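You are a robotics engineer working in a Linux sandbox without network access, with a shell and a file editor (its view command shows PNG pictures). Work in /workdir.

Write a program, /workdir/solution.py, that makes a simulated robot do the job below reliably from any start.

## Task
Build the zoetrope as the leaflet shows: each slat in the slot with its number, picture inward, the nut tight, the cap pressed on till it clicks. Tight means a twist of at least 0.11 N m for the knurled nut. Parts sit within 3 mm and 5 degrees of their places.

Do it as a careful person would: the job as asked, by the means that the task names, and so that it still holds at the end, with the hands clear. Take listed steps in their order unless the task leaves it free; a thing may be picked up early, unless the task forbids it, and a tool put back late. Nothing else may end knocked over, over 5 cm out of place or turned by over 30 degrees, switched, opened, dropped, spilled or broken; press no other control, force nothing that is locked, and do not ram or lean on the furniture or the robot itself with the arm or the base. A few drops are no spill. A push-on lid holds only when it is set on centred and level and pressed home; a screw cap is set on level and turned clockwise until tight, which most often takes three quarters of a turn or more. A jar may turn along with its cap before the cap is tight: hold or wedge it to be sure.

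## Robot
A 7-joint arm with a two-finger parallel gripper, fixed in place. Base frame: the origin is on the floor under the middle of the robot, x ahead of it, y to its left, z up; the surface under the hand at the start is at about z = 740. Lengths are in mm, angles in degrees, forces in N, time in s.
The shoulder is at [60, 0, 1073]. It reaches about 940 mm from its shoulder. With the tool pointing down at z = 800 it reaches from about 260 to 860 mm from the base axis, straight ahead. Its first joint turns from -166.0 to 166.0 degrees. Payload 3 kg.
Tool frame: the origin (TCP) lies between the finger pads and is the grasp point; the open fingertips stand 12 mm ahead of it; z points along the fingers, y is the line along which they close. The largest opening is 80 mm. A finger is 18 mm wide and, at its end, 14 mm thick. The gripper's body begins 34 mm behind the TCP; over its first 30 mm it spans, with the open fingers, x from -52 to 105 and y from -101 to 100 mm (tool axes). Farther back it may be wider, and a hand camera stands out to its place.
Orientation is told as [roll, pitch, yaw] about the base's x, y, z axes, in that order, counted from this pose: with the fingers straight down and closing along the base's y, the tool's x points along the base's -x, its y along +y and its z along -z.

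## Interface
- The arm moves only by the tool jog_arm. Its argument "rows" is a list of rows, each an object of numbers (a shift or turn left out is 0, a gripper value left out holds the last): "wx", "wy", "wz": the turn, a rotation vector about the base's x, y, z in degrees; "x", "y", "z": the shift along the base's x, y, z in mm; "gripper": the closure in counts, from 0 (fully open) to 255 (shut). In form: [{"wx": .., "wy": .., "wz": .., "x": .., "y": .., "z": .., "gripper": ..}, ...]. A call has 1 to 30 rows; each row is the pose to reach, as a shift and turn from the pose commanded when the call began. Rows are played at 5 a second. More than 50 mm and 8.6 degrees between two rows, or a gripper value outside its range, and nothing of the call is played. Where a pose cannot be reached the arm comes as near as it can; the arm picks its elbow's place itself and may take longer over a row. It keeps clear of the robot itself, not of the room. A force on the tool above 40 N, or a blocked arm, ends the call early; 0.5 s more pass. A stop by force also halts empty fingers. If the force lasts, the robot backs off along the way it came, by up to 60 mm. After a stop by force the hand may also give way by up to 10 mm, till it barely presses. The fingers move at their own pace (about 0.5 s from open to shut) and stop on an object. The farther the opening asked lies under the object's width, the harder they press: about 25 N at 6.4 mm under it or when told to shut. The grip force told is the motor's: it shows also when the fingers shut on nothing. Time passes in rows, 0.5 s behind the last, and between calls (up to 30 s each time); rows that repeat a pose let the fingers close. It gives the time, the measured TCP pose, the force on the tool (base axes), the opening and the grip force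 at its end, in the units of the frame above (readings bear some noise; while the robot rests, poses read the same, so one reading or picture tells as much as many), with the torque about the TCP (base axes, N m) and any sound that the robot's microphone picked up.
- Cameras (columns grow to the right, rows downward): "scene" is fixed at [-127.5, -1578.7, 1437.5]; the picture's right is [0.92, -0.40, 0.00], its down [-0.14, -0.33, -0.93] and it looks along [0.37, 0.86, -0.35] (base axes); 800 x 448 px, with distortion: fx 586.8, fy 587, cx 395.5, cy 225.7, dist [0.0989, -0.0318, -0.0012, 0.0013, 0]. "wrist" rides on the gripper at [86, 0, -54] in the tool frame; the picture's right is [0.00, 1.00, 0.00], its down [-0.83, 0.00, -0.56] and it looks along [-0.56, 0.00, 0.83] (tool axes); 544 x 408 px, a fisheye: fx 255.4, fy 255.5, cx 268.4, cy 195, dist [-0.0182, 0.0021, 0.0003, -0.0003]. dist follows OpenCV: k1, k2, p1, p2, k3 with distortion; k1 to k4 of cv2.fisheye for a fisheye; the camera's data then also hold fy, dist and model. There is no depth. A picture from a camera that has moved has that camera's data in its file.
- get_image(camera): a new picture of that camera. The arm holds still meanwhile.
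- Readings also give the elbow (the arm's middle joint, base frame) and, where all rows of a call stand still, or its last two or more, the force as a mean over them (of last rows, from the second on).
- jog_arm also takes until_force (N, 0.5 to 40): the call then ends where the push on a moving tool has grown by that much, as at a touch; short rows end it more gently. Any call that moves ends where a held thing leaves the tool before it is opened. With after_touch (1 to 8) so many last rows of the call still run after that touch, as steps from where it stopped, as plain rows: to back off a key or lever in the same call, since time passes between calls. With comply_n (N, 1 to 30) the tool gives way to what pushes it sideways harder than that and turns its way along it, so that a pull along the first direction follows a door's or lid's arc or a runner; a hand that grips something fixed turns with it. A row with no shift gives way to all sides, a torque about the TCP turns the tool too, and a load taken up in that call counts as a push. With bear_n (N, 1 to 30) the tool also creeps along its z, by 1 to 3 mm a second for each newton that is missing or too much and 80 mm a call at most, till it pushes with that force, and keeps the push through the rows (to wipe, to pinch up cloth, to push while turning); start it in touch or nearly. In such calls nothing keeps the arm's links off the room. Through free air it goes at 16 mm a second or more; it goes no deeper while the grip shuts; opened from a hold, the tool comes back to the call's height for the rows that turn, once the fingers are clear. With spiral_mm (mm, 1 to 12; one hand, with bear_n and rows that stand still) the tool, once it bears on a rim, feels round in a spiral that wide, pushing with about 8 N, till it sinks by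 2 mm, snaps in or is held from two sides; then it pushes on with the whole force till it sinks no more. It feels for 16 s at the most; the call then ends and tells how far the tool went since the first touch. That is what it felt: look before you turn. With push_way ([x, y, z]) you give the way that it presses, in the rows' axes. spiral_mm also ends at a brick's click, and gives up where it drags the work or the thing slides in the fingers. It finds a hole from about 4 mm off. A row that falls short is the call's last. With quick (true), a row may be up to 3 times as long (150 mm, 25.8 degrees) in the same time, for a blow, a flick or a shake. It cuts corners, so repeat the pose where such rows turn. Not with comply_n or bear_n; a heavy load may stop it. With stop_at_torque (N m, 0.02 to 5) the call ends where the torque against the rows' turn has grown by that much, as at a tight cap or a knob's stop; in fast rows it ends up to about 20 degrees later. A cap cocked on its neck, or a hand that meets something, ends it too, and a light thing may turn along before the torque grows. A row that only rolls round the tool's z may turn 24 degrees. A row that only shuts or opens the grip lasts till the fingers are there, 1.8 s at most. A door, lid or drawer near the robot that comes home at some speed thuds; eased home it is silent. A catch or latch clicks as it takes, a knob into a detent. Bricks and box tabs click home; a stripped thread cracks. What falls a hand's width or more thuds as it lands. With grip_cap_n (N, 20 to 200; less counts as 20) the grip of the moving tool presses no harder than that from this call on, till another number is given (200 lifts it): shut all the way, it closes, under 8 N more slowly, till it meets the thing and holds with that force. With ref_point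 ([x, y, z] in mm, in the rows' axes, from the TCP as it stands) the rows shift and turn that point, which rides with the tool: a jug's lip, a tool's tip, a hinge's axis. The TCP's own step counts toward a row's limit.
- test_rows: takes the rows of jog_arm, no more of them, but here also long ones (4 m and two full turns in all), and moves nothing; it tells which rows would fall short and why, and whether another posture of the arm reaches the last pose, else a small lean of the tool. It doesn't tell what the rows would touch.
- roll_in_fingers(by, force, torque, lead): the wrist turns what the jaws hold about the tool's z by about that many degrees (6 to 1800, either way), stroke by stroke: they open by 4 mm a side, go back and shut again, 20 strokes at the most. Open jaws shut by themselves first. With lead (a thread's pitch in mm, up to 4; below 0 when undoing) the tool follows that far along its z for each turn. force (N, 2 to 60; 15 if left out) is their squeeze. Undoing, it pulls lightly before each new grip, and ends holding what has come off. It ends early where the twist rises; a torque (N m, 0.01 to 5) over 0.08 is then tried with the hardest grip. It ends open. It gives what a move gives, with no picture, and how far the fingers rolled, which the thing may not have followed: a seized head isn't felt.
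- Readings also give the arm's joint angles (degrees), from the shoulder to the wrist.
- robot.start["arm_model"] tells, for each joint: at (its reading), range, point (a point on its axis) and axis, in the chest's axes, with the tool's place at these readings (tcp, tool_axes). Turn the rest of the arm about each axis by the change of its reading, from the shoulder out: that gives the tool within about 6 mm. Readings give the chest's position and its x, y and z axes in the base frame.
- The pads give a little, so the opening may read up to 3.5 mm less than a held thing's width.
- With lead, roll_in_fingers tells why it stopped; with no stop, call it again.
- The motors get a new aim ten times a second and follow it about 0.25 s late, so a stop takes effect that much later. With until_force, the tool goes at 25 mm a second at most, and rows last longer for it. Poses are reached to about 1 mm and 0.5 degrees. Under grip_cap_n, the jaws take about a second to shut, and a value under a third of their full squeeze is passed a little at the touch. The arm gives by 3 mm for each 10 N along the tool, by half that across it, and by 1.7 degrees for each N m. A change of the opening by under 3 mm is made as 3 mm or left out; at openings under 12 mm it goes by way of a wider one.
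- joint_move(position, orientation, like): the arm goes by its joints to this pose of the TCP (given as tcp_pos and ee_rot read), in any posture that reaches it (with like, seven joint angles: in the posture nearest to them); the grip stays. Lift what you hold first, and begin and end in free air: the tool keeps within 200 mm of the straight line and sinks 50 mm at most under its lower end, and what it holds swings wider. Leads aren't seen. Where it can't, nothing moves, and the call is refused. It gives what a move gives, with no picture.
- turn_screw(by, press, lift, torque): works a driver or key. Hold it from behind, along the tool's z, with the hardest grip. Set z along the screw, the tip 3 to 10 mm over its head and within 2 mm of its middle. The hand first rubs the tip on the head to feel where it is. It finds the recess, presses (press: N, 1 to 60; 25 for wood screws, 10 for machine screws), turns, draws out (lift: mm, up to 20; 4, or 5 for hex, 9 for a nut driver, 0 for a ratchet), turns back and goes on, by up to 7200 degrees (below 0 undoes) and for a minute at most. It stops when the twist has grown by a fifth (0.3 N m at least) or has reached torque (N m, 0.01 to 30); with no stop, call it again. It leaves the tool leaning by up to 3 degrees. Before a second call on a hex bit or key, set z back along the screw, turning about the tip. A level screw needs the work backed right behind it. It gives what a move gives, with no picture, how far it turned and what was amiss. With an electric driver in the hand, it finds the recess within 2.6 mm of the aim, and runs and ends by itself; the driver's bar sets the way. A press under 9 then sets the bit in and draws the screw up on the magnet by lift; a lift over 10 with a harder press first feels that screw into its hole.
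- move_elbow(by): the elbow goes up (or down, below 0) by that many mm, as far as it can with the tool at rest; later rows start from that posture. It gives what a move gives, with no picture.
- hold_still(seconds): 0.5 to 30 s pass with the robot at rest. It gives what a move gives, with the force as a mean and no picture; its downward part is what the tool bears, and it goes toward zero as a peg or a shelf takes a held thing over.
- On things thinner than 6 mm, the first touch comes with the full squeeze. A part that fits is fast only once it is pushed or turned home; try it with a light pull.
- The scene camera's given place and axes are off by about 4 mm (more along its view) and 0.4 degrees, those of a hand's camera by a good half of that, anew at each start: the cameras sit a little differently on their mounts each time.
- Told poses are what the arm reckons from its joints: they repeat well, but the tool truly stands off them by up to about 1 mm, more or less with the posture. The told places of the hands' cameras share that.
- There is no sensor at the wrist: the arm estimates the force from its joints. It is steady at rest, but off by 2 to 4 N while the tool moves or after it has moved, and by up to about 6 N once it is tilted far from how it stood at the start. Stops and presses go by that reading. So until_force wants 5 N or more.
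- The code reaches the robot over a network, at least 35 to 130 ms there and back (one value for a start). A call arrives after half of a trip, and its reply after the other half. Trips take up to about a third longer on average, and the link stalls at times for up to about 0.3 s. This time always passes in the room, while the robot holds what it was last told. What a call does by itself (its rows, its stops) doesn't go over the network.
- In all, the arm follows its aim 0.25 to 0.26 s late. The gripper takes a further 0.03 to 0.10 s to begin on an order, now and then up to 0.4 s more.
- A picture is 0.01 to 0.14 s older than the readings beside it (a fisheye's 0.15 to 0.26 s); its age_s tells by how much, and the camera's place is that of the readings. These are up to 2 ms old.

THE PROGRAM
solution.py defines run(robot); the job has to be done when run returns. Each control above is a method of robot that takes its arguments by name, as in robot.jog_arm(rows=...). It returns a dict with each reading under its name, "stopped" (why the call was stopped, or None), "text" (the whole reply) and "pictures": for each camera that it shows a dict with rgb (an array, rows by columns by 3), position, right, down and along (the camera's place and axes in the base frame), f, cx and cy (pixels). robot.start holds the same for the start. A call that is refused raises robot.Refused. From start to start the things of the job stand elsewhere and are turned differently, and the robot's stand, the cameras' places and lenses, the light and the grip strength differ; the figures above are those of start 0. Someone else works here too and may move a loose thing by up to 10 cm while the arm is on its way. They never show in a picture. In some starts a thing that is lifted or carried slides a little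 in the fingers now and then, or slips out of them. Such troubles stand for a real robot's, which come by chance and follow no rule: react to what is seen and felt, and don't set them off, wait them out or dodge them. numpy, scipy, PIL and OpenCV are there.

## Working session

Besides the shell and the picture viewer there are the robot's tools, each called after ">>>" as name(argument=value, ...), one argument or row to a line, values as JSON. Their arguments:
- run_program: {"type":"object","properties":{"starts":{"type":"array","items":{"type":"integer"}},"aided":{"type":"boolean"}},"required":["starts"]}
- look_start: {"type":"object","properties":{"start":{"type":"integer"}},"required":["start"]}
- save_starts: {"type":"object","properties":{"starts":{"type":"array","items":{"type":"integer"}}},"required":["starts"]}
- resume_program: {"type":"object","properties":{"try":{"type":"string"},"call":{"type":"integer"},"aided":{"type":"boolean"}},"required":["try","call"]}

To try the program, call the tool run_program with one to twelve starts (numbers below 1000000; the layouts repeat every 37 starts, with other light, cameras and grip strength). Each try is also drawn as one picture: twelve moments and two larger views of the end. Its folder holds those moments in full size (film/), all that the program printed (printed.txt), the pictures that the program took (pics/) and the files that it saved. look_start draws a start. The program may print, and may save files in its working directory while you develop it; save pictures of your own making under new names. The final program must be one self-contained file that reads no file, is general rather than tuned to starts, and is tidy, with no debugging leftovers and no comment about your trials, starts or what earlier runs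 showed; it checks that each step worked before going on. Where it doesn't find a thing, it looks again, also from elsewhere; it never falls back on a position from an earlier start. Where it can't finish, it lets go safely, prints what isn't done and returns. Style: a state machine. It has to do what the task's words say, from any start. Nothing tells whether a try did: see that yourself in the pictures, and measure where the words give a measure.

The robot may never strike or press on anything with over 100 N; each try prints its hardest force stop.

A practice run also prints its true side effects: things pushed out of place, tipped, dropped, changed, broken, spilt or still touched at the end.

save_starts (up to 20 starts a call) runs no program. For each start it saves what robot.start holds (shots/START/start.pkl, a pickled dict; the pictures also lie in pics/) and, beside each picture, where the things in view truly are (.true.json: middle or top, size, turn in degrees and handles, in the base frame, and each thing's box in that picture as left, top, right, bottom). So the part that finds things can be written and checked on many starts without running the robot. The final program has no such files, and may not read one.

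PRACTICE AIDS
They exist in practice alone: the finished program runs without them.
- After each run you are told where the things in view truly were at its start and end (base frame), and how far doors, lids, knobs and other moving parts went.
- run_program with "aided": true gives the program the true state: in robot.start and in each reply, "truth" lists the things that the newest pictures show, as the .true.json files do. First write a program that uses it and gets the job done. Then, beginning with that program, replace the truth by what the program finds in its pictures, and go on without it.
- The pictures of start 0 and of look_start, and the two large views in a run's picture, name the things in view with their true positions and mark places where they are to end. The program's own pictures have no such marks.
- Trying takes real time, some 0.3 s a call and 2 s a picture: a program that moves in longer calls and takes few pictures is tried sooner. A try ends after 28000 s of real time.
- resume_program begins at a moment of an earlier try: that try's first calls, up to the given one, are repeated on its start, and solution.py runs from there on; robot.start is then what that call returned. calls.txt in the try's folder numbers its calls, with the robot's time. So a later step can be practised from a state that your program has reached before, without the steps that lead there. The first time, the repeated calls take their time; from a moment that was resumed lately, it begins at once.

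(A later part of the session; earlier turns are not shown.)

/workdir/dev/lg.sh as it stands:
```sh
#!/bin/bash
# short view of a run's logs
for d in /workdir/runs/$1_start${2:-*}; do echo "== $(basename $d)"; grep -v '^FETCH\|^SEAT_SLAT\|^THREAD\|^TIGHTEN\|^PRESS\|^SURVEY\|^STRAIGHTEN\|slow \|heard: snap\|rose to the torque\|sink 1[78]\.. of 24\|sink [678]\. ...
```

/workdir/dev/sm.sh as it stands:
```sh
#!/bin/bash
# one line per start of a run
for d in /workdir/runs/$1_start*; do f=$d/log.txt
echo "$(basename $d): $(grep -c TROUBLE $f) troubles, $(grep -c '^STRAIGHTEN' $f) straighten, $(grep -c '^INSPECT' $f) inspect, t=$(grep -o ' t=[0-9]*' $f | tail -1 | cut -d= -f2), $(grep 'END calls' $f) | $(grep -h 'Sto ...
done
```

>>> run_program(
  starts=[206,210,212,213,214,215,216,217,218,219,220,221],
  aided=true,
)

```text
start 206: the program ran to its end; ended at 1123 s after 728 calls; force stops 0; side effects: none; picture: runs/067_start206/film.png
truly, at the start (base frame, mm): iron foot middle [268.0, -390.0, 809.0], turned -129.0 degrees; wooden column middle [497.0, 29.0, 758.0], turned 10.0 degrees; thrust bearing middle [538.0, -62.0, 745.0], turned -61.0 degrees; slotted drum disk middle [429.0, -206.0, 757.0], turned 43.0 degrees; nylon collar middle [287.0, -541.0, 744.0], turned 130.0 degrees; picture slat middle [134.0, -627.0, 794.0], turned -136.0 degrees; picture slat middle [643.0, -220.0, 794.0], turned -135.0 degrees; picture slat middle [59.0, -700.0, 794.0], turned -136.0 degrees; picture slat middle [569.0, -293.0, 794.0], turned -135.0 degrees; picture slat middle [495.0, -367.0, 794.0], turned -135.0 degrees; picture slat middle [-15.0, -772.0, 794.0], turned -136.0 degrees; picture slat middle [680.0, -184.0, 794.0], turned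 -135.0 degrees; picture slat middle [96.0, -663.0, 794.0], turned -136.0 degrees; picture slat middle [532.0, -330.0, 794.0], turned -135.0 degrees; picture slat middle [22.0, -736.0, 794.0], turned -136.0 degrees; picture slat middle [606.0, -257.0, 794.0], turned -135.0 degrees
truly, at the end (base frame, mm): iron foot middle [268.0, -391.0, 809.0], turned -129.0 degrees; wooden column middle [268.0, -391.0, 780.0], turned 100.0 degrees; slotted drum disk middle [268.0, -391.0, 825.0], turned 44.0 degrees; nylon collar middle [268.0, -391.0, 846.0], turned 158.0 degrees; picture slat middle [207.0, -328.0, 862.0], turned 44.0 degrees; picture slat middle [247.0, -305.0, 862.0], turned 14.0 degrees; picture slat middle [292.0, -306.0, 862.0], turned -16.0 degrees; picture slat middle [331.0, -330.0, 862.0], turned -46.0 degrees; picture slat middle [353.0, -369.0, 862.0], turned -76.0 degrees; picture slat middle [353.0, -415.0, 862.0], turned -106.0 degrees; picture slat middle [329.0, -454.0, 862.0], turned -136.0 degrees; picture slat middle [290.0, -476.0, 862.0], turned -166.0 degrees; picture slat middle [244.0, -476.0, 862.0], turned 164.0 degrees; picture slat middle [205.0, -452.0, 862.0], turned 133.0 degrees; picture slat middle [183.0, -413.0, 862.0], turned 104.0 degrees; picture slat middle [184.0, -367.0, 862.0], turned 74.0 degrees

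start 210: the program ran to its end; ended at 1783 s after 1138 calls; force stops 0; side effects: none; picture: runs/067_start210/film.png
truly, at the start (base frame, mm): iron foot middle [271.0, 264.0, 809.0], turned 26.0 degrees; wooden column middle [-59.0, 651.0, 758.0], turned -131.0 degrees; thrust bearing middle [80.0, 669.0, 745.0], turned 165.0 degrees; slotted drum disk middle [176.0, 498.0, 757.0], turned 133.0 degrees; nylon collar middle [552.0, 22.0, 744.0], turned -52.0 degrees; picture slat middle [510.0, 403.0, 794.0], turned -50.0 degrees; picture slat middle [201.0, 703.0, 794.0], turned -39.0 degrees; picture slat middle [577.0, 324.0, 794.0], turned -50.0 degrees; picture slat middle [281.0, 637.0, 794.0], turned -39.0 degrees; picture slat middle [362.0, 572.0, 794.0], turned -39.0 degrees; picture slat middle [644.0, 244.0, 794.0], turned -50.0 degrees; picture slat middle [160.0, 736.0, 794.0], turned -39.0 degrees; picture slat middle [543.0, 364.0, 794.0], turned -50.0 degrees; picture slat middle [321.0, 605.0, 794.0], turned -39.0 degrees; picture slat middle [610.0, 284.0, 794.0], turned -50.0 degrees; picture slat middle [241.0, 670.0, 794.0], turned -39.0 degrees
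truly, at the end (base frame, mm): iron foot middle [271.0, 264.0, 809.0], turned 22.0 degrees; slotted drum disk middle [271.0, 264.0, 825.0], turned 69.0 degrees; nylon collar middle [271.0, 264.0, 846.0], turned 3.0 degrees; picture slat middle [188.0, 295.0, 862.0], turned 69.0 degrees; picture slat middle [215.0, 332.0, 862.0], turned 39.0 degrees; picture slat middle [256.0, 351.0, 862.0], turned 9.0 degrees; picture slat middle [302.0, 346.0, 862.0], turned -21.0 degrees; picture slat middle [339.0, 320.0, 862.0], turned -51.0 degrees; picture slat middle [357.0, 279.0, 862.0], turned -80.0 degrees; picture slat middle [353.0, 233.0, 862.0], turned -111.0 degrees; picture slat middle [286.0, 177.0, 862.0], turned -171.0 degrees; picture slat middle [240.0, 182.0, 862.0], turned 159.0 degrees; picture slat middle [203.0, 208.0, 862.0], turned 130.0 degrees; picture slat middle [184.0, 249.0, 862.0], turned 99.0 degrees; rim hoop middle [270.0, 264.0, 907.0], turned -45.0 degrees; knurled nut middle [271.0, 264.0, 859.0], turned 152.0 degrees

start 212: the program ran to its end; ended at 1195 s after 745 calls; force stops 0; side effects: none; picture: runs/067_start212/film.png
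truly, at the start (base frame, mm): iron foot middle [334.0, 355.0, 809.0], turned -147.0 degrees; wooden column middle [20.0, 637.0, 758.0], turned -109.0 degrees; thrust bearing middle [387.0, 791.0, 745.0], turned -50.0 degrees; slotted drum disk middle [215.0, 524.0, 757.0], turned -48.0 degrees; nylon collar middle [685.0, 77.0, 744.0], turned 88.0 degrees; picture slat middle [588.0, 320.0, 794.0], turned -40.0 degrees; picture slat middle [211.0, 742.0, 794.0], turned -45.0 degrees; picture slat middle [668.0, 253.0, 794.0], turned -40.0 degrees; picture slat middle [285.0, 669.0, 794.0], turned -45.0 degrees; picture slat middle [358.0, 595.0, 794.0], turned -45.0 degrees; picture slat middle [748.0, 186.0, 794.0], turned -40.0 degrees; picture slat middle [175.0, 779.0, 794.0], turned -45.0 degrees; picture slat middle [628.0, 286.0, 794.0], turned -40.0 degrees; picture slat middle [322.0, 632.0, 794.0], turned -45.0 degrees; picture slat middle [708.0, 219.0, 794.0], turned -40.0 degrees; picture slat middle [248.0, 705.0, 794.0], turned -45.0 degrees
truly, at the end (base frame, mm): iron foot middle [334.0, 355.0, 809.0], turned -149.0 degrees; wooden column middle [334.0, 355.0, 780.0], turned -7.0 degrees; slotted drum disk middle [334.0, 356.0, 825.0], turned -49.0 degrees; nylon collar middle [334.0, 356.0, 846.0], turned -21.0 degrees; picture slat middle [400.0, 413.0, 862.0], turned -49.0 degrees; picture slat middle [420.0, 372.0, 862.0], turned -79.0 degrees; picture slat middle [417.0, 327.0, 862.0], turned -109.0 degrees; picture slat middle [392.0, 289.0, 862.0], turned -139.0 degrees; picture slat middle [351.0, 269.0, 862.0], turned -169.0 degrees; picture slat middle [306.0, 272.0, 862.0], turned 161.0 degrees; picture slat middle [268.0,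 298.0, 862.0], turned 131.0 degrees; picture slat middle [248.0, 339.0, 862.0], turned 101.0 degrees; picture slat middle [251.0, 384.0, 862.0], turned 71.0 degrees; picture slat middle [277.0, 422.0, 862.0], turned 41.0 degrees; picture slat middle [317.0, 442.0, 862.0], turned 11.0 degrees; picture slat middle [363.0, 438.0, 862.0], turned -19.0 degrees

start 213: the program ran to its end; ended at 1130 s after 727 calls; force stops 0; side effects: none; picture: runs/067_start213/film.png
truly, at the start (base frame, mm): iron foot middle [400.0, -101.0, 809.0], turned -98.0 degrees; wooden column middle [401.0, 309.0, 758.0], turned 88.0 degrees; thrust bearing middle [466.0, 378.0, 745.0], turned -17.0 degrees; slotted drum disk middle [383.0, 141.0, 757.0], turned -94.0 degrees; picture slat middle [610.0, -274.0, 794.0], turned -93.0 degrees; picture slat middle [549.0, 299.0, 794.0], turned -84.0 degrees; picture slat middle [604.0, -378.0, 794.0], turned -93.0 degrees; picture slat middle [561.0, 195.0, 794.0], turned -84.0 degrees; picture slat middle [572.0, 92.0, 794.0], turned -84.0 degrees; picture slat middle [598.0, -482.0, 794.0], turned -93.0 degrees; picture slat middle [543.0, 350.0, 794.0], turned -84.0 degrees; picture slat middle [607.0, -326.0, 794.0], turned -93.0 degrees; picture slat middle [567.0, 144.0, 794.0], turned -84.0 degrees; picture slat middle [601.0, -430.0, 794.0], turned -93.0 degrees; picture slat middle [555.0, 247.0, 794.0], turned -84.0 degrees; picture slat middle [613.0, -222.0, 794.0], turned -93.0 degrees
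truly, at the end (base frame, mm): iron foot middle [400.0, -100.0, 809.0], turned -101.0 degrees; slotted drum disk middle [400.0, -100.0, 825.0], turned 13.0 degrees; nylon collar middle [400.0, -100.0, 846.0], turned 89.0 degrees; picture slat middle [381.0, -14.0, 862.0], turned 13.0 degrees; picture slat middle [426.0, -16.0, 862.0], turned -17.0 degrees; picture slat middle [465.0, -40.0, 862.0], turned -47.0 degrees; picture slat middle [486.0, -81.0, 862.0], turned -77.0 degrees; picture slat middle [484.0, -126.0, 862.0], turned -107.0 degrees; picture slat middle [460.0, -165.0, 862.0], turned -137.0 degrees; picture slat middle [420.0, -186.0, 862.0], turned -167.0 degrees; picture slat middle [336.0, -160.0, 862.0], turned 133.0 degrees; picture slat middle [314.0, -120.0, 862.0], turned 103.0 degrees; picture slat middle [316.0, -74.0, 862.0], turned 73.0 degrees; picture slat middle [341.0, -35.0, 862.0], turned 43.0 degrees; rim hoop middle [400.0, -100.0, 907.0], turned -95.0 degrees; knurled nut middle [400.0, -100.0, 859.0], turned -163.0 degrees

start 214: the program ran to its end; ended at 1150 s after 746 calls; force stops 0; side effects: none; picture: runs/067_start214/film.png
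truly, at the start (base frame, mm): iron foot middle [351.0, 417.0, 809.0], turned 51.0 degrees; wooden column middle [309.0, 832.0, 758.0], turned 145.0 degrees; thrust bearing middle [205.0, 375.0, 745.0], turned 126.0 degrees; slotted drum disk middle [196.0, 592.0, 757.0], turned 133.0 degrees; nylon collar middle [733.0, 51.0, 744.0], turned 51.0 degrees; picture slat middle [696.0, 365.0, 794.0], turned -51.0 degrees; picture slat middle [256.0, 755.0, 794.0], turned -47.0 degrees; picture slat middle [761.0, 284.0, 794.0], turned -51.0 degrees; picture slat middle [327.0, 679.0, 794.0], turned -47.0 degrees; picture slat middle [398.0, 604.0, 794.0], turned -47.0 degrees; picture slat middle [827.0, 204.0, 794.0], turned -51.0 degrees; picture slat middle [220.0, 793.0, 794.0], turned -47.0 degrees; picture slat middle [728.0, 325.0, 794.0], turned -51.0 degrees; picture slat middle [362.0, 641.0, 794.0], turned -47.0 degrees; picture slat middle [794.0, 244.0, 794.0], turned -51.0 degrees; picture slat middle [291.0, 717.0, 794.0], turned -47.0 degrees
truly, at the end (base frame, mm): iron foot middle [351.0, 417.0, 809.0], turned 48.0 degrees; slotted drum disk middle [352.0, 417.0, 825.0], turned 135.0 degrees; nylon collar middle [352.0, 417.0, 846.0], turned 51.0 degrees; picture slat middle [290.0, 354.0, 862.0], turned 135.0 degrees; picture slat middle [267.0, 394.0, 862.0], turned 105.0 degrees; picture slat middle [267.0, 439.0, 862.0], turned 75.0 degrees; picture slat middle [289.0, 479.0, 862.0], turned 45.0 degrees; picture slat middle [329.0, 502.0, 862.0], turned 15.0 degrees; picture slat middle [374.0, 502.0, 862.0], turned -15.0 degrees; picture slat middle [413.0, 478.0, 862.0], turned -45.0 degrees; picture slat middle [436.0, 440.0, 862.0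], turned -75.0 degrees; picture slat middle [437.0, 394.0, 862.0], turned -105.0 degrees; picture slat middle [414.0, 355.0, 862.0], turned -135.0 degrees; picture slat middle [375.0, 332.0, 862.0], turned -166.0 degrees; picture slat middle [329.0, 331.0, 862.0], turned 165.0 degrees; rim hoop middle [352.0, 416.0, 907.0], turned 156.0 degrees

start 215: the program ran to its end; ended at 1190 s after 729 calls; force stops 0; side effects: none; picture: runs/067_start215/film.png
truly, at the start (base frame, mm): iron foot middle [365.0, 269.0, 809.0], turned -33.0 degrees; wooden column middle [109.0, 574.0, 758.0], turned -135.0 degrees; thrust bearing middle [284.0, 739.0, 745.0], turned 165.0 degrees; slotted drum disk middle [191.0, 433.0, 757.0], turned -45.0 degrees; nylon collar middle [790.0, 335.0, 744.0], turned -109.0 degrees; picture slat middle [659.0, 244.0, 794.0], turned -49.0 degrees; picture slat middle [269.0, 595.0, 794.0], turned -46.0 degrees; picture slat middle [727.0, 165.0, 794.0], turned -49.0 degrees; picture slat middle [341.0, 520.0, 794.0], turned -46.0 degrees; picture slat middle [413.0, 445.0, 794.0], turned -46.0 degrees; picture slat middle [795.0, 87.0, 794.0], turned -49.0 degrees; picture slat middle [233.0, 632.0, 794.0], turned -46.0 degrees; picture slat middle [693.0, 205.0, 794.0], turned -49.0 degrees; picture slat middle [377.0, 482.0, 794.0], turned -46.0 degrees; picture slat middle [761.0, 126.0, 794.0], turned -49.0 degrees; picture slat middle [305.0, 557.0, 794.0], turned -46.0 degrees
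truly, at the end (base frame, mm): iron foot middle [365.0, 269.0, 809.0], turned -41.0 degrees; slotted drum disk middle [365.0, 269.0, 825.0], turned -53.0 degrees; nylon collar middle [365.0, 269.0, 846.0], turned -117.0 degrees; picture slat middle [436.0, 322.0, 862.0], turned -53.0 degrees; picture slat middle [452.0, 280.0, 862.0], turned -83.0 degrees; picture slat middle [446.0, 235.0, 862.0], turned -113.0 degrees; picture slat middle [418.0, 199.0, 862.0], turned -143.0 degrees; picture slat middle [376.0, 182.0, 862.0], turned -173.0 degrees; picture slat middle [331.0, 188.0, 862.0], turned 157.0 degrees; picture slat middle [295.0, 216.0, 862.0], turned 127.0 degrees; picture slat middle [278.0, 258.0, 862.0], turned 97.0 degrees; picture slat middle [284.0, 303.0, 862.0], turned 67.0 degrees; picture slat middle [312.0, 339.0, 862.0], turned 37.0 degrees; picture slat middle [355.0, 356.0, 862.0], turned 7.0 degrees; picture slat middle [400.0, 350.0, 862.0], turned -23.0 degrees; rim hoop middle [366.0, 269.0, 907.0], turned -22.0 degrees

start 216: the program ran to its end; ended at 1046 s after 673 calls; force stops 0; side effects: none; picture: runs/067_start216/film.png
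truly, at the start (base frame, mm): iron foot middle [405.0, 267.0, 809.0], turned 23.0 degrees; wooden column middle [86.0, 539.0, 758.0], turned -79.0 degrees; slotted drum disk middle [190.0, 401.0, 757.0], turned -45.0 degrees; nylon collar middle [675.0, -35.0, 744.0], turned -55.0 degrees; picture slat middle [688.0, 241.0, 794.0], turned -51.0 degrees; picture slat middle [198.0, 628.0, 794.0], turned -33.0 degrees; picture slat middle [753.0, 160.0, 794.0], turned -51.0 degrees; picture slat middle [285.0, 570.0, 794.0], turned -33.0 degrees; picture slat middle [371.0, 513.0, 794.0], turned -33.0 degrees; picture slat middle [819.0, 80.0, 794.0], turned -51.0 degrees; picture slat middle [155.0, 656.0, 794.0], turned -33.0 degrees; picture slat middle [720.0, 201.0, 794.0], turned -51.0 degrees; picture slat middle [328.0, 542.0, 794.0], turned -33.0 degrees; picture slat middle [786.0, 120.0, 794.0], turned -51.0 degrees; picture slat middle [241.0, 599.0, 794.0], turned -33.0 degrees; picture slat middle [655.0, 281.0, 794.0], turned -51.0 degrees
truly, at the end (base frame, mm): iron foot middle [405.0, 267.0, 809.0], turned 24.0 degrees; slotted drum disk middle [405.0, 267.0, 825.0], turned -46.0 degrees; nylon collar middle [405.0, 267.0, 846.0], turned -56.0 degrees; picture slat middle [468.0, 328.0, 862.0], turned -46.0 degrees; picture slat middle [490.0, 288.0, 862.0], turned -76.0 degrees; picture slat middle [489.0, 243.0, 862.0], turned -106.0 degrees; picture slat middle [425.0, 182.0, 862.0], turned -166.0 degrees; picture slat middle [380.0, 183.0, 862.0], turned 164.0 degrees; picture slat middle [341.0, 206.0, 862.0], turned 134.0 degrees; picture slat middle [319.0, 247.0, 862.0], turned 104.0 degrees; picture slat middle [320.0, 292.0,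 862.0], turned 74.0 degrees; picture slat middle [344.0, 330.0, 862.0], turned 44.0 degrees; picture slat middle [383.0, 352.0, 862.0], turned 14.0 degrees; picture slat middle [429.0, 352.0, 862.0], turned -16.0 degrees; rim hoop middle [404.0, 267.0, 907.0], turned -36.0 degrees; knurled nut middle [405.0, 267.0, 859.0], turned 54.0 degrees

start 217: the program ran to its end; ended at 1035 s after 635 calls; force stops 0; side effects: none; picture: runs/067_start217/film.png
truly, at the start (base frame, mm): iron foot middle [527.0, 321.0, 809.0], turned -19.0 degrees; wooden column middle [258.0, 705.0, 758.0], turned 174.0 degrees; thrust bearing middle [156.0, 625.0, 745.0], turned -157.0 degrees; slotted drum disk middle [326.0, 512.0, 757.0], turned 135.0 degrees; nylon collar middle [684.0, -57.0, 744.0], turned 149.0 degrees; picture slat middle [782.0, 247.0, 794.0], turned -49.0 degrees; picture slat middle [411.0, 645.0, 794.0], turned -47.0 degrees; picture slat middle [849.0, 168.0, 794.0], turned -49.0 degrees; picture slat middle [482.0, 569.0, 794.0], turned -47.0 degrees; picture slat middle [553.0, 493.0, 794.0], turned -47.0 degrees; picture slat middle [917.0, 89.0, 794.0], turned -49.0 degrees; picture slat middle [376.0, 683.0, 794.0], turned -47.0 degrees; picture slat middle [815.0, 207.0, 794.0], turned -49.0 degrees; picture slat middle [517.0, 531.0, 794.0], turned -47.0 degrees; picture slat middle [883.0, 128.0, 794.0], turned -49.0 degrees; picture slat middle [447.0, 607.0, 794.0], turned -47.0 degrees
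truly, at the end (base frame, mm): iron foot middle [527.0, 321.0, 809.0], turned -20.0 degrees; slotted drum disk middle [527.0, 321.0, 825.0], turned 135.0 degrees; nylon collar middle [527.0, 321.0, 846.0], turned 150.0 degrees; picture slat middle [465.0, 259.0, 862.0], turned 135.0 degrees; picture slat middle [442.0, 299.0, 862.0], turned 105.0 degrees; picture slat middle [442.0, 344.0, 862.0], turned 75.0 degrees; picture slat middle [465.0, 383.0, 862.0], turned 45.0 degrees; picture slat middle [505.0, 406.0, 862.0], turned 15.0 degrees; picture slat middle [550.0, 406.0, 862.0], turned -15.0 degrees; picture slat middle [590.0, 383.0, 862.0], turned -45.0 degrees; picture slat middle [613.0, 344.0, 862.0], turned -75.0 degrees; picture slat middle [613.0, 298.0, 862.0], turned -105.0 degrees; picture slat middle [590.0, 259.0, 862.0], turned -136.0 degrees; picture slat middle [550.0, 236.0, 862.0], turned -165.0 degrees; picture slat middle [505.0, 236.0, 862.0], turned 165.0 degrees; rim hoop middle [528.0, 321.0, 907.0], turned -109.0 degrees

start 218: the program ran to its end; ended at 1037 s after 670 calls; force stops 0; side effects: none; picture: runs/067_start218/film.png
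truly, at the start (base frame, mm): iron foot middle [359.0, 325.0, 809.0], turned 54.0 degrees; wooden column middle [12.0, 665.0, 758.0], turned 66.0 degrees; slotted drum disk middle [218.0, 504.0, 757.0], turned -36.0 degrees; picture slat middle [619.0, 365.0, 794.0], turned -49.0 degrees; picture slat middle [249.0, 707.0, 794.0], turned -44.0 degrees; picture slat middle [688.0, 287.0, 794.0], turned -49.0 degrees; picture slat middle [323.0, 634.0, 794.0], turned -44.0 degrees; picture slat middle [397.0, 561.0, 794.0], turned -44.0 degrees; picture slat middle [757.0, 209.0, 794.0], turned -49.0 degrees; picture slat middle [212.0, 743.0, 794.0], turned -44.0 degrees; picture slat middle [654.0, 326.0, 794.0], turned -49.0 degrees; picture slat middle [360.0, 597.0, 794.0], turned -44.0 degrees; picture slat middle [723.0, 248.0, 794.0], turned -49.0 degrees; picture slat middle [286.0, 670.0, 794.0], turned -44.0 degrees; picture slat middle [585.0, 404.0, 794.0], turned -49.0 degrees; rim hoop middle [532.0, 184.0, 747.0], turned -46.0 degrees
truly, at the end (base frame, mm): iron foot middle [357.0, 326.0, 809.0], turned 53.0 degrees; slotted drum disk middle [357.0, 326.0, 825.0], turned -33.0 degrees; nylon collar middle [357.0, 326.0, 846.0], turned 130.0 degrees; picture slat middle [404.0, 400.0, 862.0], turned -33.0 degrees; picture slat middle [435.0, 366.0, 862.0], turned -63.0 degrees; picture slat middle [445.0, 322.0, 862.0], turned -93.0 degrees; picture slat middle [353.0, 239.0, 862.0], turned 177.0 degrees; picture slat middle [310.0, 252.0, 862.0], turned 147.0 degrees; picture slat middle [279.0, 285.0, 862.0], turned 118.0 degrees; picture slat middle [269.0, 330.0, 862.0], turned 87.0 degrees; picture slat middle [283.0, 373.0, 862.0],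 turned 57.0 degrees; picture slat middle [317.0, 404.0, 862.0], turned 27.0 degrees; picture slat middle [361.0, 414.0, 862.0], turned -3.0 degrees; rim hoop middle [357.0, 325.0, 907.0], turned 147.0 degrees; knurled nut middle [357.0, 326.0, 859.0], turned 55.0 degrees; spindle cap middle [357.0, 326.0, 877.0], turned 52.0 degrees

start 219: the program ran to its end; ended at 1067 s after 681 calls; force stops 0; side effects: none; picture: runs/067_start219/film.png
truly, at the start (base frame, mm): iron foot middle [424.0, 433.0, 809.0], turned -99.0 degrees; wooden column middle [100.0, 624.0, 758.0], turned 134.0 degrees; thrust bearing middle [376.0, 654.0, 745.0], turned -134.0 degrees; slotted drum disk middle [197.0, 515.0, 757.0], turned -50.0 degrees; nylon collar middle [302.0, 327.0, 744.0], turned 85.0 degrees; picture slat middle [620.0, 314.0, 794.0], turned -43.0 degrees; picture slat middle [214.0, 727.0, 794.0], turned -45.0 degrees; picture slat middle [696.0, 244.0, 794.0], turned -43.0 degrees; picture slat middle [287.0, 653.0, 794.0], turned -45.0 degrees; picture slat middle [361.0, 580.0, 794.0], turned -45.0 degrees; picture slat middle [773.0, 173.0, 794.0], turned -43.0 degrees; picture slat middle [177.0, 764.0, 794.0], turned -45.0 degrees; picture slat middle [658.0, 279.0, 794.0], turned -43.0 degrees; picture slat middle [324.0, 617.0, 794.0], turned -45.0 degrees; picture slat middle [734.0, 209.0, 794.0], turned -43.0 degrees; picture slat middle [250.0, 690.0, 794.0], turned -45.0 degrees
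truly, at the end (base frame, mm): iron foot middle [424.0, 432.0, 809.0], turned -104.0 degrees; slotted drum disk middle [424.0, 432.0, 825.0], turned -49.0 degrees; nylon collar middle [423.0, 432.0, 846.0], turned 171.0 degrees; picture slat middle [489.0, 490.0, 862.0], turned -49.0 degrees; picture slat middle [510.0, 450.0, 862.0], turned -79.0 degrees; picture slat middle [440.0, 346.0, 862.0], turned -169.0 degrees; picture slat middle [395.0, 349.0, 862.0], turned 161.0 degrees; picture slat middle [357.0, 374.0, 862.0], turned 131.0 degrees; picture slat middle [337.0, 415.0, 862.0], turned 101.0 degrees; picture slat middle [340.0, 460.0, 862.0], turned 71.0 degrees; picture slat middle [365.0, 498.0, 862.0], turned 41.0 degrees; picture slat middle [406.0, 519.0, 862.0], turned 11.0 degrees; picture slat middle [452.0, 516.0, 862.0], turned -19.0 degrees; rim hoop middle [424.0, 433.0, 907.0], turned -142.0 degrees; knurled nut middle [424.0, 432.0, 859.0], turned -97.0 degrees; spindle cap middle [424.0, 432.0, 877.0], turned -22.0 degrees

start 220: the program ran to its end; ended at 1123 s after 696 calls; force stops 0; side effects: none; picture: runs/067_start220/film.png
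truly, at the start (base frame, mm): iron foot middle [521.0, 319.0, 809.0], turned -162.0 degrees; wooden column middle [265.0, 725.0, 758.0], turned -136.0 degrees; thrust bearing middle [135.0, 601.0, 745.0], turned 45.0 degrees; slotted drum disk middle [319.0, 468.0, 757.0], turned -43.0 degrees; nylon collar middle [768.0, -96.0, 744.0], turned 5.0 degrees; picture slat middle [718.0, 337.0, 794.0], turned -43.0 degrees; picture slat middle [387.0, 677.0, 794.0], turned -55.0 degrees; picture slat middle [795.0, 266.0, 794.0], turned -43.0 degrees; picture slat middle [446.0, 591.0, 794.0], turned -55.0 degrees; picture slat middle [505.0, 506.0, 794.0], turned -55.0 degrees; picture slat middle [871.0, 196.0, 794.0], turned -43.0 degrees; picture slat middle [357.0, 720.0, 794.0], turned -55.0 degrees; picture slat middle [756.0, 301.0, 794.0], turned -43.0 degrees; picture slat middle [475.0, 548.0, 794.0], turned -55.0 degrees; picture slat middle [833.0, 231.0, 794.0], turned -43.0 degrees; picture slat middle [416.0, 634.0, 794.0], turned -55.0 degrees
truly, at the end (base frame, mm): iron foot middle [521.0, 318.0, 809.0], turned -162.0 degrees; wooden column middle [521.0, 318.0, 780.0], turned -30.0 degrees; slotted drum disk middle [521.0, 318.0, 825.0], turned 0.0 degrees; nylon collar middle [521.0, 318.0, 846.0], turned 20.0 degrees; picture slat middle [522.0, 406.0, 862.0], turned 0.0 degrees; picture slat middle [565.0, 394.0, 862.0], turned -31.0 degrees; picture slat middle [597.0, 361.0, 862.0], turned -60.0 degrees; picture slat middle [609.0, 317.0, 862.0], turned -90.0 degrees; picture slat middle [520.0, 230.0, 862.0], turned 180.0 degrees; picture slat middle [476.0, 242.0, 862.0], turned 150.0 degrees; picture slat middle [444.0, 274.0,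 862.0], turned 120.0 degrees; picture slat middle [433.0, 319.0, 862.0], turned 90.0 degrees; picture slat middle [445.0, 362.0, 862.0], turned 60.0 degrees; picture slat middle [477.0, 394.0, 862.0], turned 30.0 degrees; rim hoop middle [520.0, 318.0, 907.0], turned 40.0 degrees; knurled nut middle [521.0, 318.0, 859.0], turned 43.0 degrees

start 221: the program ran to its end; ended at 1135 s after 734 calls; force stops 0; side effects: none; picture: runs/067_start221/film.png
truly, at the start (base frame, mm): iron foot middle [289.0, -294.0, 809.0], turned -42.0 degrees; wooden column middle [668.0, -54.0, 758.0], turned -54.0 degrees; thrust bearing middle [681.0, -393.0, 745.0], turned 28.0 degrees; slotted drum disk middle [418.0, -95.0, 757.0], turned -134.0 degrees; picture slat middle [268.0, -579.0, 794.0], turned -140.0 degrees; picture slat middle [594.0, -177.0, 794.0], turned -130.0 degrees; picture slat middle [189.0, -647.0, 794.0], turned -140.0 degrees; picture slat middle [528.0, -256.0, 794.0], turned -130.0 degrees; picture slat middle [461.0, -336.0, 794.0], turned -130.0 degrees; picture slat middle [110.0, -714.0, 794.0], turned -140.0 degrees; picture slat middle [628.0, -137.0, 794.0], turned -130.0 degrees; picture slat middle [228.0, -613.0, 794.0], turned -140.0 degrees; picture slat middle [494.0, -296.0, 794.0], turned -130.0 degrees; picture slat middle [149.0, -681.0, 794.0], turned -140.0 degrees; picture slat middle [561.0, -217.0, 794.0], turned -130.0 degrees; picture slat middle [307.0, -546.0, 794.0], turned -140.0 degrees
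truly, at the end (base frame, mm): iron foot middle [288.0, -293.0, 809.0], turned -44.0 degrees; slotted drum disk middle [289.0, -293.0, 825.0], turned -125.0 degrees; nylon collar middle [289.0, -293.0, 846.0], turned 168.0 degrees; picture slat middle [361.0, -343.0, 862.0], turned -125.0 degrees; picture slat middle [326.0, -372.0, 862.0], turned -155.0 degrees; picture slat middle [282.0, -381.0, 862.0], turned 175.0 degrees; picture slat middle [239.0, -365.0, 862.0], turned 146.0 degrees; picture slat middle [209.0, -331.0, 862.0], turned 115.0 degrees; picture slat middle [201.0, -286.0, 862.0], turned 85.0 degrees; picture slat middle [217.0, -243.0, 862.0], turned 55.0 degrees; picture slat middle [251.0, -214.0, 862.0], turned 25.0 degrees; picture slat middle [295.0, -205.0, 862.0], turned -5.0 degrees; picture slat middle [338.0, -221.0, 862.0], turned -34.0 degrees; picture slat middle [368.0, -255.0, 862.0], turned -64.0 degrees; picture slat middle [377.0, -300.0, 862.0], turned -94.0 degrees; rim hoop middle [288.0, -292.0, 907.0], turned -44.0 degrees
```

```bash
cd /workdir; dev/sm.sh 067; dev/lg.sh 067 | cut -c1-160 | head -150; grep -h twist runs/067*/log.txt | grep -v roll_in
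```

```text
067_start206: 1 troubles, 3 straighten, 1 inspect, t=1112, END calls 728 done 19 |  |    hoop [-0.3  0.2 -0.1] tilt 0.3 share 0.90 | maxlean 1.2
067_start210: 9 troubles, 3 straighten, 1 inspect, t=1769, END calls 1138 done 19 |  |    hoop [-0.7 -0.2  0.3] tilt 0.1 share 0.86 | maxlean 1.
067_start212: 1 troubles, 4 straighten, 1 inspect, t=1183, END calls 745 done 19 |  |    hoop [-0.5 -0.4  0.9] tilt 0.2 share 0.88 | maxlean 0.8
067_start213: 0 troubles, 4 straighten, 1 inspect, t=1116, END calls 727 done 19 |  |    hoop [-0.7 -0.4  0.8] tilt 0.2 share 0.73 | maxlean 0.5
067_start214: 2 troubles, 3 straighten, 1 inspect, t=1137, END calls 746 done 19 |  |    hoop [-0.2 -0.9 -0.1] tilt 0.4 share 0.88 | maxlean 1.5
067_start215: 0 troubles, 5 straighten, 1 inspect, t=1174, END calls 729 done 19 |  |    hoop [0.4 0.  0.2] tilt 0.5 share 0.88 | maxlean 1.
067_start216: 0 troubles, 2 straighten, 1 inspect, t=1032, END calls 673 done 19 |  |    hoop [-0.3 -0.4  0.2] tilt 0.4 share 0.83 | maxlean 0.8
067_start217: 0 troubles, 1 straighten, 1 inspect, t=1022, END calls 635 done 19 |  |    hoop [ 0.2  0.2 -0. ] tilt 0.2 share 0.92 | maxlean 1.
067_start218: 0 troubles, 3 straighten, 1 inspect, t=1026, END calls 670 done 19 |  |    hoop [-0.2 -0.6  0.2] tilt 0.0 share 0.97 | maxlean 2.
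067_start219: 1 troubles, 3 straighten, 1 inspect, t=1055, END calls 681 done 19 |  |    hoop [0.3 0.1 0.5] tilt 0.1 share 0.94 | maxlean 0.5
067_start220: 0 troubles, 2 straighten, 1 inspect, t=1106, END calls 696 done 19 |  |    hoop [-0.9  0.4  0.1] tilt 0.2 share 0.86 | maxlean 0.8
067_start221: 0 troubles, 4 straighten, 1 inspect, t=1120, END calls 734 done 19 |  |    hoop [-1.  1. -0.] tilt 0.6 share 0.82 | maxlean 0.8
== 067_start206
  TROUBLE the nut is not tight
   ! 220 move_elbow t=441 [269.0, -389.8, 866.9] 41.1  [] -2.8 reach
   sink -7.7 of 5.5 [ 353.1 -415.2  821.5] [-0.6, 0.9, 1.8]
   sink -19.4 of 5.5 [ 357.4 -416.5  821.5] [0.0, 2.1, 2.0]
   sink -7.4 of 5.5 [ 353.1 -415.2  821.5] [-0.9, 0.4, 0.8]
   hoop [-0.3  0.2 -0.1] tilt 0.3 share 0.90
END calls 728 done 19
   leans [-0.1  0.3  0.   0.  -0.2  0.   0.1  0.2  0.  -0.8 -1.  -1.2] p 90
== 067_start210
   sink 16.9 of 24.0 [271.3 264.  876.4] [0.7, 2.1, 3.3]
   sink 0.9 of 12.0 [270.7 263.7 876.4] [0.5, -0.4, 2.7]
   sink -0.4 of 12.0 [273.  259.8 876.4] [0.7, -0.1, 1.3]
   sink -0.1 of 12.0 [271.4 262.5 876.4] [1.5, 1.1, 2.9]
   ! 357 jog_arm t=612 [279.9, 637.0, 944.3] 0.0 stopped in row 4: the held thing left the tool [] 0.4 
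  TROUBLE a move ended early: stopped in row 4: the held thing left the tool
SEARCH slat 4 t=616 p=51 c=360
   hunt p55 0.68 0.68 0.24 0.18 0.08 -0.12 -0.27 [288. 661. 760.] tilt 90 true tilt 90 err [-0. -1. -1.]
   hunt p60 0.65 0.65 0.64 0.64 [288. 661. 759.] tilt 91 true tilt 90 err [ 0. -1. -2.]
   confirm 0.65 [288. 661. 759.] tilt 91 true tilt 90 err [ 0. -1. -2.]
   FOUND slat 4 None [288. 661. 759.] tilt 91 true tilt 90 err [ 0. -1. -2.]
   held [-2.3  0.5 13.7] turn 9.0 [ 68. 416. 923.] tilt 80 true tilt 85 err [-1.  2. -6.]
SET_DOWN slat 4 t=690 p=62 c=408
   down at [111. 465. 756.] tool tilt 10 thing tilt 90
  TROUBLE the slat 4 is not where it was
SEARCH slat 4 t=702 p=62 c=416
   hunt p66 0.78 0.78 0.78 0.33 0.13 0.03 -0.23 [110. 443. 741.] tilt 90 true tilt 90 err [-1.  0. -1.]
   hunt p71 0.78 0.78 0.78 0.78 [111. 443. 741.] tilt 90 true tilt 90 err [-0.  0. -1.]
   confirm 0.78 [111. 443. 741.] tilt 90 true tilt 90 err [-0.  0. -1.]
   FOUND slat 4 None [111. 443. 742.] tilt 90 true tilt 90 err [-0.  0. -0.]
   held [ 1.3  0.2 -3.3] turn 3.6 [ 69. 421. 955.] tilt 60 true tilt 56 err [-1.  1.  0.]
SET_DOWN slat 4 t=776 p=73 c=462
   down at [111. 468. 757.] tool tilt 30 thing tilt 90
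  TROUBLE the slat 4 is not where it was
SEARCH slat 4 t=787 p=73 c=469
   hunt p77 0.78 0.78 0.78 0.27 0.15 0.03 -0.22 [111. 443. 741.] tilt 91 true tilt 90 err [ 0.  0. -1.]
   hunt p82 0.76 0.76 0.76 0.76 [111. 443. 741.] tilt 90 true tilt 90 err [-0.  0. -1.]
   confirm 0.76 [111. 443. 741.] tilt 90 true tilt 90 err [-0.  0. -1.]
   FOUND slat 4 None [111. 443. 742.] tilt 90 true tilt 90 err [-0.  0. -0.]
   held [-0.1  0.1 -2.6] turn 3.0 [ 69. 422. 955.] tilt 59 true tilt 54 err [0. 1. 1.]
SET_DOWN slat 4 t=862 p=84 c=515
   down at [111. 467. 757.] tool tilt 31 thing tilt 90
  TROUBLE the slat 4 is not where it was
SEARCH slat 4 t=873 p=84 c=522
   hunt p88 0.78 0.78 0.77 0.28 0.12 0.00 -0.28 [111. 443. 741.] tilt 91 true tilt 90 err [ 0. -0. -1.]
   hunt p93 0.77 0.77 0.77 0.77 [111. 443. 741.] tilt 90 true tilt 90 err [ 0. -0. -1.]
   confirm 0.77 [111. 443. 741.] tilt 90 true tilt 90 err [ 0. -0. -1.]
   FOUND slat 4 None [111. 443. 742.] tilt 90 true tilt 90 err [ 0. -0. -0.]
   held [ 1.   0.1 -2.6] turn 3.4 [ 69. 421. 955.] tilt 59 true tilt 56 err [-0.  1.  0.]
SET_DOWN slat 4 t=947 p=95 c=568
   down at [111. 468. 757.] tool tilt 31 thing tilt 90
  TROUBLE the slat 4 is not where it was
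SEARCH slat 4 t=958 p=95 c=575
   hunt p99 0.78 0.78 0.77 0.27 0.13 0.02 -0.20 [111. 443. 742.] tilt 91 true tilt 90 err [ 0.  0. -0.]
   hunt p104 0.78 0.78 0.78 0.78 [111. 443. 741.] tilt 90 true tilt 90 err [ 0.  0. -1.]
   confirm 0.78 [111. 443. 741.] tilt 90 true tilt 90 err [ 0.  0. -1.]
   FOUND slat 4 None [111. 443. 742.] tilt 90 true tilt 90 err [ 0.  0. -0.]
   held [ 1.  -0.2 -3. ] turn 3.1 [ 69. 421. 955.] tilt 59 true tilt 56 err [-0.  0. -0.]
SET_DOWN slat 4 t=1031 p=106 c=621
   down at [111. 468. 757.] tool tilt 31 thing tilt 90
  TROUBLE the slat 4 is not where it was
SEARCH slat 4 t=1043 p=106 c=628
   hunt p110 0.79 0.78 0.78 0.31 0.10 0.02 -0.21 [111. 444. 742.] tilt 90 true tilt 90 err [ 0. -0. -0.]
   hunt p115 0.76 0.76 0.76 0.76 [111. 444. 741.] tilt 90 true tilt 90 err [ 0. -0. -1.]
   confirm 0.76 [111. 444. 741.] tilt 90 true tilt 90 err [ 0. -0. -1.]
   FOUND slat 4 None [111. 444. 742.] tilt 90 true tilt 90 err [ 0. -0. -0.]
   held [ 0.9  0.2 -2.8] turn 3.3 [ 69. 421. 955.] tilt 59 true tilt 56 err [-1.  1.  0.]
SET_DOWN slat 4 t=1116 p=117 c=674
   down at [111. 468. 757.] tool tilt 31 thing tilt 90
  TROUBLE the slat 4 is not where it was
SEARCH slat 4 t=1128 p=117 c=681
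   hunt p121 0.76 0.76 0.76 0.30 0.14 0.01 -0.26 [111. 443. 742.] tilt 91 true tilt 90 err [ 0. -1. -0.]
   hunt p126 0.74 0.74 0.74 0.74 [111. 444. 741.] tilt 91 true tilt 90 err [ 0. -0. -1.]
   confirm 0.74 [111. 444. 741.] tilt 91 true tilt 90 err [ 0. -0. -1.]
   FOUND slat 4 None [111. 444. 742.] tilt 90 true tilt 90 err [ 0. -0. -0.]
   held [ 1.   0.2 -2.5] turn 3.3 [ 69. 421. 955.] tilt 59 true tilt 56 err [-0.  0. -0.]
SET_DOWN slat 4 t=1201 p=128 c=727
   down at [111. 468. 757.] tool tilt 31 thing tilt 90
  TROUBLE the slat 4 is not where it was
SEARCH slat 4 t=1212 p=128 c=734
   hunt p132 0.77 0.77 0.75 0.32 0.06 0.03 -0.22 [111. 444. 742.] tilt 91 true tilt 90 err [-0. -0. -0.]
   hunt p137 0.76 0.76 0.76 0.76 [111. 444. 741.] tilt 90 true tilt 90 err [-0. -0. -1.]
   confirm 0.76 [111. 444. 741.] tilt 90 true tilt 90 err [-0. -0. -1.]
   FOUND slat 4 None [111. 444. 742.] tilt 90 true tilt 90 err [-0. -0. -0.]
   held [ 0.4 -0.1 -2.2] turn 2.7 [ 69. 422. 954.] tilt 59 true tilt 56 err [ 0.  1. -1.]
   hoop [-0.7 -0.2  0.3] tilt 0.1 share 0.86
END calls 1138 done 19
   leans [-0.8 -0.5 -0.2 -0.2  0.1 -0.2 -0.5 -0.5 -0.2 -0.5 -0.4 -1. ] p 181
== 067_start212
SET_DOWN nut t=189 p=29 c=132
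   down at [774. 295. 753.] tool tilt 0 thing tilt 0
  TROUBLE the nut is not tight
   ! 240 move_elbow t=480 [334.3, 355.5, 863.7] 39.5  [] 0.7 reach
   hoop [-0.5 -0.4  0.9] tilt 0.2 share 0.88
END calls 745 done 19
   leans [ 0.1  0.2  0.2  0.2  0.5  0.8  0.1  0.2  0.2  0.2 -0.2 -0.4] p 92
== 067_start213
   hoop [-0.7 -0.4  0.8] tilt 0.2 share 0.73
END calls 727 done 19
   leans [ 0.   0.   0.   0.   0.1  0.2  0.2  0.   0.  -0.2 -0.1 -0.5] p 90
== 067_start214
SHIFT_RACK column t=87 p=22 c=78
  TROUBLE the column is not where it was
SEARCH column t=160 p=26 c=118
   sink -1.5 of 5.5 [265.2 399.5 822.3] [-0.9, -0.1, 1.4]
   sink -2.3 of 5.5 [260.8 398.6 822.3] [-0.2, -1.3, 1.7]
   sink -2.0 of 5.5 [264.9 401.2 822.3] [-0.9, 0.2, -1.0]
   sink -2.0 of 5.5 [265.6 397.7 822.3] [-0.8, -0.3, 0.7]
   sink -2.3 of 5.5 [266.7 399.8 822.3] [0.0, -1.0, 0.6]
   sink -1.9 of 5.5 [263.8 399.2 822.3] [-1.0, -0.8, 0.9]
  TROUBLE the slat 2 does not go in
   held [ 7.6 -0.4  4.8] turn 1.9 [124. 533. 973.] tilt 14 true tilt 15 err [ 0.  3. -2.]
   hoop [-0.2 -0.9 -0.1] tilt 0.4 share 0.88
END calls 746 done 19
   leans [-0.1 -0.2 -0.2 -0.2  0.   0.3 -1.5 -0.2  0.2 -0.5 -0.8 -0.3] p 96
== 067_start215
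   hoop [0.4 0.  0.2] tilt 0.5 share 0.88
END calls 729 done 19
   leans [-0.1 -0.2 -0.5 -0.5 -0.5 -0.2 -0.4 -0.5 -0.8 -1.  -1.  -0.5] p 92
== 067_start216
   hoop [-0.3 -0.4  0.2] tilt 0.4 share 0.83
END calls 673 done 19
   leans [ 0.2  0.1  0.  -0.2 -0.2 -0.2 -0.1 -0.2 -0.2 -0.8 -0.8 -0.8] p 87
== 067_start217
SHIFT_RACK slat 6 t=501 p=41 c=255
   hoop [ 0.2  0.2 -0. ] tilt 0.2 share 0.92
END calls 635 done 19
   leans [-0.3 -0.2 -0.2 -0.2 -0.2 -0.2 -0.  -0.1 -0.2 -0.8 -1.  -0.8] p 85
== 067_start218
   hoop [-0.2 -0.6  0.2] tilt 0.0 share 0.97
END calls 670 done 19
   leans [-0.1 -0.1 -0.2 -0.2 -0.2 -2.  -0.3  0.   0.  -0.2 -0.5 -0.5] p 88
== 067_start219
  TROUBLE the nut is not tight
   hoop [0.3 0.1 0.5] tilt 0.1 share 0.94
END calls 681 done 19
   leans [-0.2  0.  -0.2  0.  -0.2 -0.2 -0.2 -0.2 -0.2 -0.2 -0.5 -0.2] p 89
== 067_start220
SET_DOWN cap t=191 p=29 c=134
   down at [841.  38. 757.] tool tilt 18 thing tilt 0
   hoop [-0.9  0.4  0.1] tilt 0.2 share 0.86
END calls 696 done 19
   leans [ 0.   0.   0.  -0.2 -0.5 -0.2 -0.2 -0.2 -0.1 -0.5 -0.8 -0.8] p 90
== 067_start221
SET_DOWN nut t=184 p=29 c=132
   down at [ 108. -473.  755.] tool tilt 10 thing tilt 0
   hoop [-1.  1. -0.] tilt 0.6 share 0.82
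END calls 734 done 19
   leans [ 0.3  0.4  0.2  0.   0.  -0.2 -0.3  0.3  0.2 -0.8 -0.8 -0.5] p 91
   twist False [0.13, 0.13, 0.16, 0.15, 0.16, 0.1, 0.06, -0.06, -0.07] grip 26.0
   twist True [-0.01, 0.29, 0.26, 0.17, 0.06] grip 25.8
   twist True [0.15, 0.32, 0.57, 0.5, 0.32] grip 31.3
   twist False [0.19, 0.11, 0.15, -0.05, 0.08, 0.1, -0.01, 0.16, 0.25] grip 24.3
   twist True [0.22, 0.4, 0.47, 0.5, 0.6] grip 24.5
   twist True [0.07, 0.22, 0.19, 0.45, 0.44] grip 38.9
   twist True [0.02, -0.02, 0.09, 0.07, 0.31, 0.31] grip 43.4
   twist True [0.11, 0.33, 0.5, 0.47, 0.27] grip 27.7
   twist True [-0.13, 0.12, 0.22, 0.17, 0.27] grip 27.5
   twist True [-0.12, 0.08, 0.13, 0.16, 0.43] grip 40.0
   twist True [0.02, 0.27, 0.21, 0.24, 0.43] grip 43.0
   twist False [-0.1, 0.08, -0.01, -0.02, -0.07, -0.13, -0.21, -0.3, -0.07] grip 30.3
   twist True [-0.02, 0.19, 0.2, 0.41, 0.25] grip 30.0
   twist True [-0.04, -0.03, -0.16, 0.04, 0.04, 0.1, 0.24] grip 24.0
   twist True [-0.14, -0.03, 0.05, 0.18, 0.17] grip 37.6
```

```bash
cd /workdir; for s in 206 212 219 220; do echo == $s; grep -n "TIGHTEN\|roll_in\|twist\|PRESS" runs/067_start$s/log.txt | cut -c1-150; grep roll_in runs/067_start$s/calls.txt | tr '\n' ';'; echo; done; grep -h "twist [TF]" runs/06[014]*/log.txt | cut -c1-100; cat dev/t18.py
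```

```text
== 206
15:TIGHTEN nut t=265 p=35 c=184
16:   ! 195 roll_in_fingers t=410 [268.0, -390.2, 866.9] 41.5 the twist at the wrist rose to the torque asked for [] 0.2 
17:   twist False [0.13, 0.13, 0.16, 0.15, 0.16, 0.1, 0.06, -0.06, -0.07] grip 26.0
22:TIGHTEN nut t=452 p=36 c=229
23:   ! 230 roll_in_fingers t=463 [267.9, -390.7, 866.8] 42.5 the twist at the wrist rose to the torque asked for [] 1.1 
24:   twist True [-0.01, 0.29, 0.26, 0.17, 0.06] grip 25.8
28:PRESS cap t=508 p=39 c=267
185 304.1 s roll_in_fingers;190 353.8 s roll_in_fingers;195 410.5 s roll_in_fingers;230 463.0 s roll_in_fingers;
== 212
19:TIGHTEN nut t=306 p=37 c=204
20:   ! 215 roll_in_fingers t=448 [334.1, 355.4, 864.0] 43.3 the twist at the wrist rose to the torque asked for [] -0.6 
21:   twist False [0.19, 0.11, 0.15, -0.05, 0.08, 0.1, -0.01, 0.16, 0.25] grip 24.3
26:TIGHTEN nut t=491 p=38 c=249
27:   ! 250 roll_in_fingers t=502 [333.3, 355.6, 864.1] 39.6 the twist at the wrist rose to the torque asked for [] 0.0 
28:   twist True [0.22, 0.4, 0.47, 0.5, 0.6] grip 24.5
32:PRESS cap t=547 p=41 c=284
205 345.2 s roll_in_fingers;210 392.6 s roll_in_fingers;215 447.7 s roll_in_fingers;250 502.1 s roll_in_fingers;
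== 219
16:TIGHTEN nut t=273 p=36 c=187
17:   ! 198 roll_in_fingers t=421 [424.1, 432.0, 867.3] 40.6 the twist at the wrist rose to the torque asked for [] 0.5 
18:   twist False [-0.1, 0.08, -0.01, -0.02, -0.07, -0.13, -0.21, -0.3, -0.07] grip 30.3
22:TIGHTEN nut t=460 p=37 c=231
23:   ! 232 roll_in_fingers t=471 [424.2, 432.0, 867.4] 40.6 the twist at the wrist rose to the torque asked for [] 2.0 
24:   twist True [-0.02, 0.19, 0.2, 0.41, 0.25] grip 30.0
28:PRESS cap t=515 p=40 c=266
188 313.6 s roll_in_fingers;193 362.9 s roll_in_fingers;198 420.6 s roll_in_fingers;232 471.1 s roll_in_fingers;
== 220
18:TIGHTEN nut t=306 p=37 c=206
19:   ! 217 roll_in_fingers t=452 [521.9, 318.2, 866.8] 39.7 the twist at the wrist rose to the torque asked for [] 0.3 
20:   twist True [-0.04, -0.03, -0.16, 0.04, 0.04, 0.1, 0.24] grip 24.0
24:PRESS cap t=508 p=40 c=258
207 345.8 s roll_in_fingers;212 394.9 s roll_in_fingers;217 451.9 s roll_in_fingers;
   twist True [0.12, 0.28, 0.24, 0.44, 0.46] grip 32.1
   twist True [0.08, 0.13, 0.16, 0.08, 0.46, 0.55] grip 22.9
   twist True [-0.05, 0.06, 0.09, 0.15, 0.35] grip 38.0
   twist True [-0.17, 0.03, 0.02, 0.09, 0.22] grip 21.3
   twist True [0.19, 0.37, 0.43, 0.56, 0.45] grip 21.9
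   twist True [0.1, 0.26, 0.24, 0.44, 0.41] grip 44.9
   twist True [0.24, 0.43, 0.42, 0.47, 0.54] grip 35.8
   twist True [-0.12, 0.05, 0.03, 0.07, 0.14] grip 34.1
   twist True [-0.17, 0.06, 0.03, 0.15, 0.31] grip 22.9
   twist True [-0.02, 0.21, 0.13, 0.26, 0.4] grip 27.2
   twist True [0.01, 0.03, -0.03, 0.19, 0.26, 0.22] grip 40.6
   twist True [0.03, 0.27, 0.29, 0.32, 0.33] grip 22.4
   twist True [0.09, 0.24, 0.33, 0.52, 0.47] grip 38.1
   twist True [0.19, 0.45, 0.1, 0.41, 0.41, 0.39] grip 39.8
   twist True [0.25, 0.45, 0.58, 0.62, 0.66] grip 27.4
   twist True [-0.33, 0.17, 0.14, 0.22, 0.13] grip 42.9
   twist True [0.09, 0.23, 0.26, 0.34, 0.4] grip 23.4
   twist True [0.17, 0.31, 0.22, 0.58, 0.43] grip 28.9
   twist True [-0.2, -0.07, -0.01, 0.22, 0.26] grip 26.0
   twist True [-0.06, 0.1, 0.14, 0.2, 0.11] grip 21.0
   twist True [0.03, 0.1, 0.06, 0.45, 0.23] grip 29.2
   twist False [0.21, 0.22, 0.2, 0.21, 0.21, 0.2, 0.19, 0.21, 0.21] grip 30.1
   twist True [-0.09, -0.03, 0.03, 0.08, 0.15] grip 36.1
from off import *
import time
def job_state(run, call):
    d = load('/workdir/runs/%s/state_%04d.pkl' % (run, call)); job = Job(FakeRobot(0)); job.arm.chain = job.pilot.chain = Chain(load('/workdir/runs/%s/start.pkl' % run))
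    job.planner = Planner(job.arm, job.bench)
    unpack(job.bench, d['bench']); job.arm.errors = d['errors']; job.arm.aim = job.arm.tool = Pose(*d['aim']); job.thing = unkey(d['thing'])
    job.pilot.load = d['load'] and (unkey(d['load'][0]), Grip(**d['load'][1]))
    return job
def why(job, thing):
    b, pl = job.bench, job.planner.pilot
    pose = b.pose(thing); ground = max(b.table, pose.world(thing.points)[:, 2].min()); solids = b.solids((thing,))
    print(thing.name, pose.world(thing.middle), pose.axes)
    c = Counter(); rows = []
    for g0 in thing.grips:
        g = pose.carry(g0).over(ground)
        if not from_above(g): continue
        way = [g.backed(r) for r in (0, thing.rise)]
        sp = [bool(pl.chain.spans(w)) for w in way]
        room = [round(pl.room(p, solids), 1) for p in (*way, way[0].backed(45), way[0].backed(90))]
        re = [pl.reaches([w], solids) for w in way]
        rows.append((g0.true, round(g0.cost), round(180 - g.tilt), sp, room, re))
    for r in rows[:: max(1, len(rows) // 24)]: print('  ', r)
if __name__ == '__main__':
    for run, call in (('042_start13', 467), ('042_start13', 595)):
        job = job_state(run, call); why(job, job.thing)
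```

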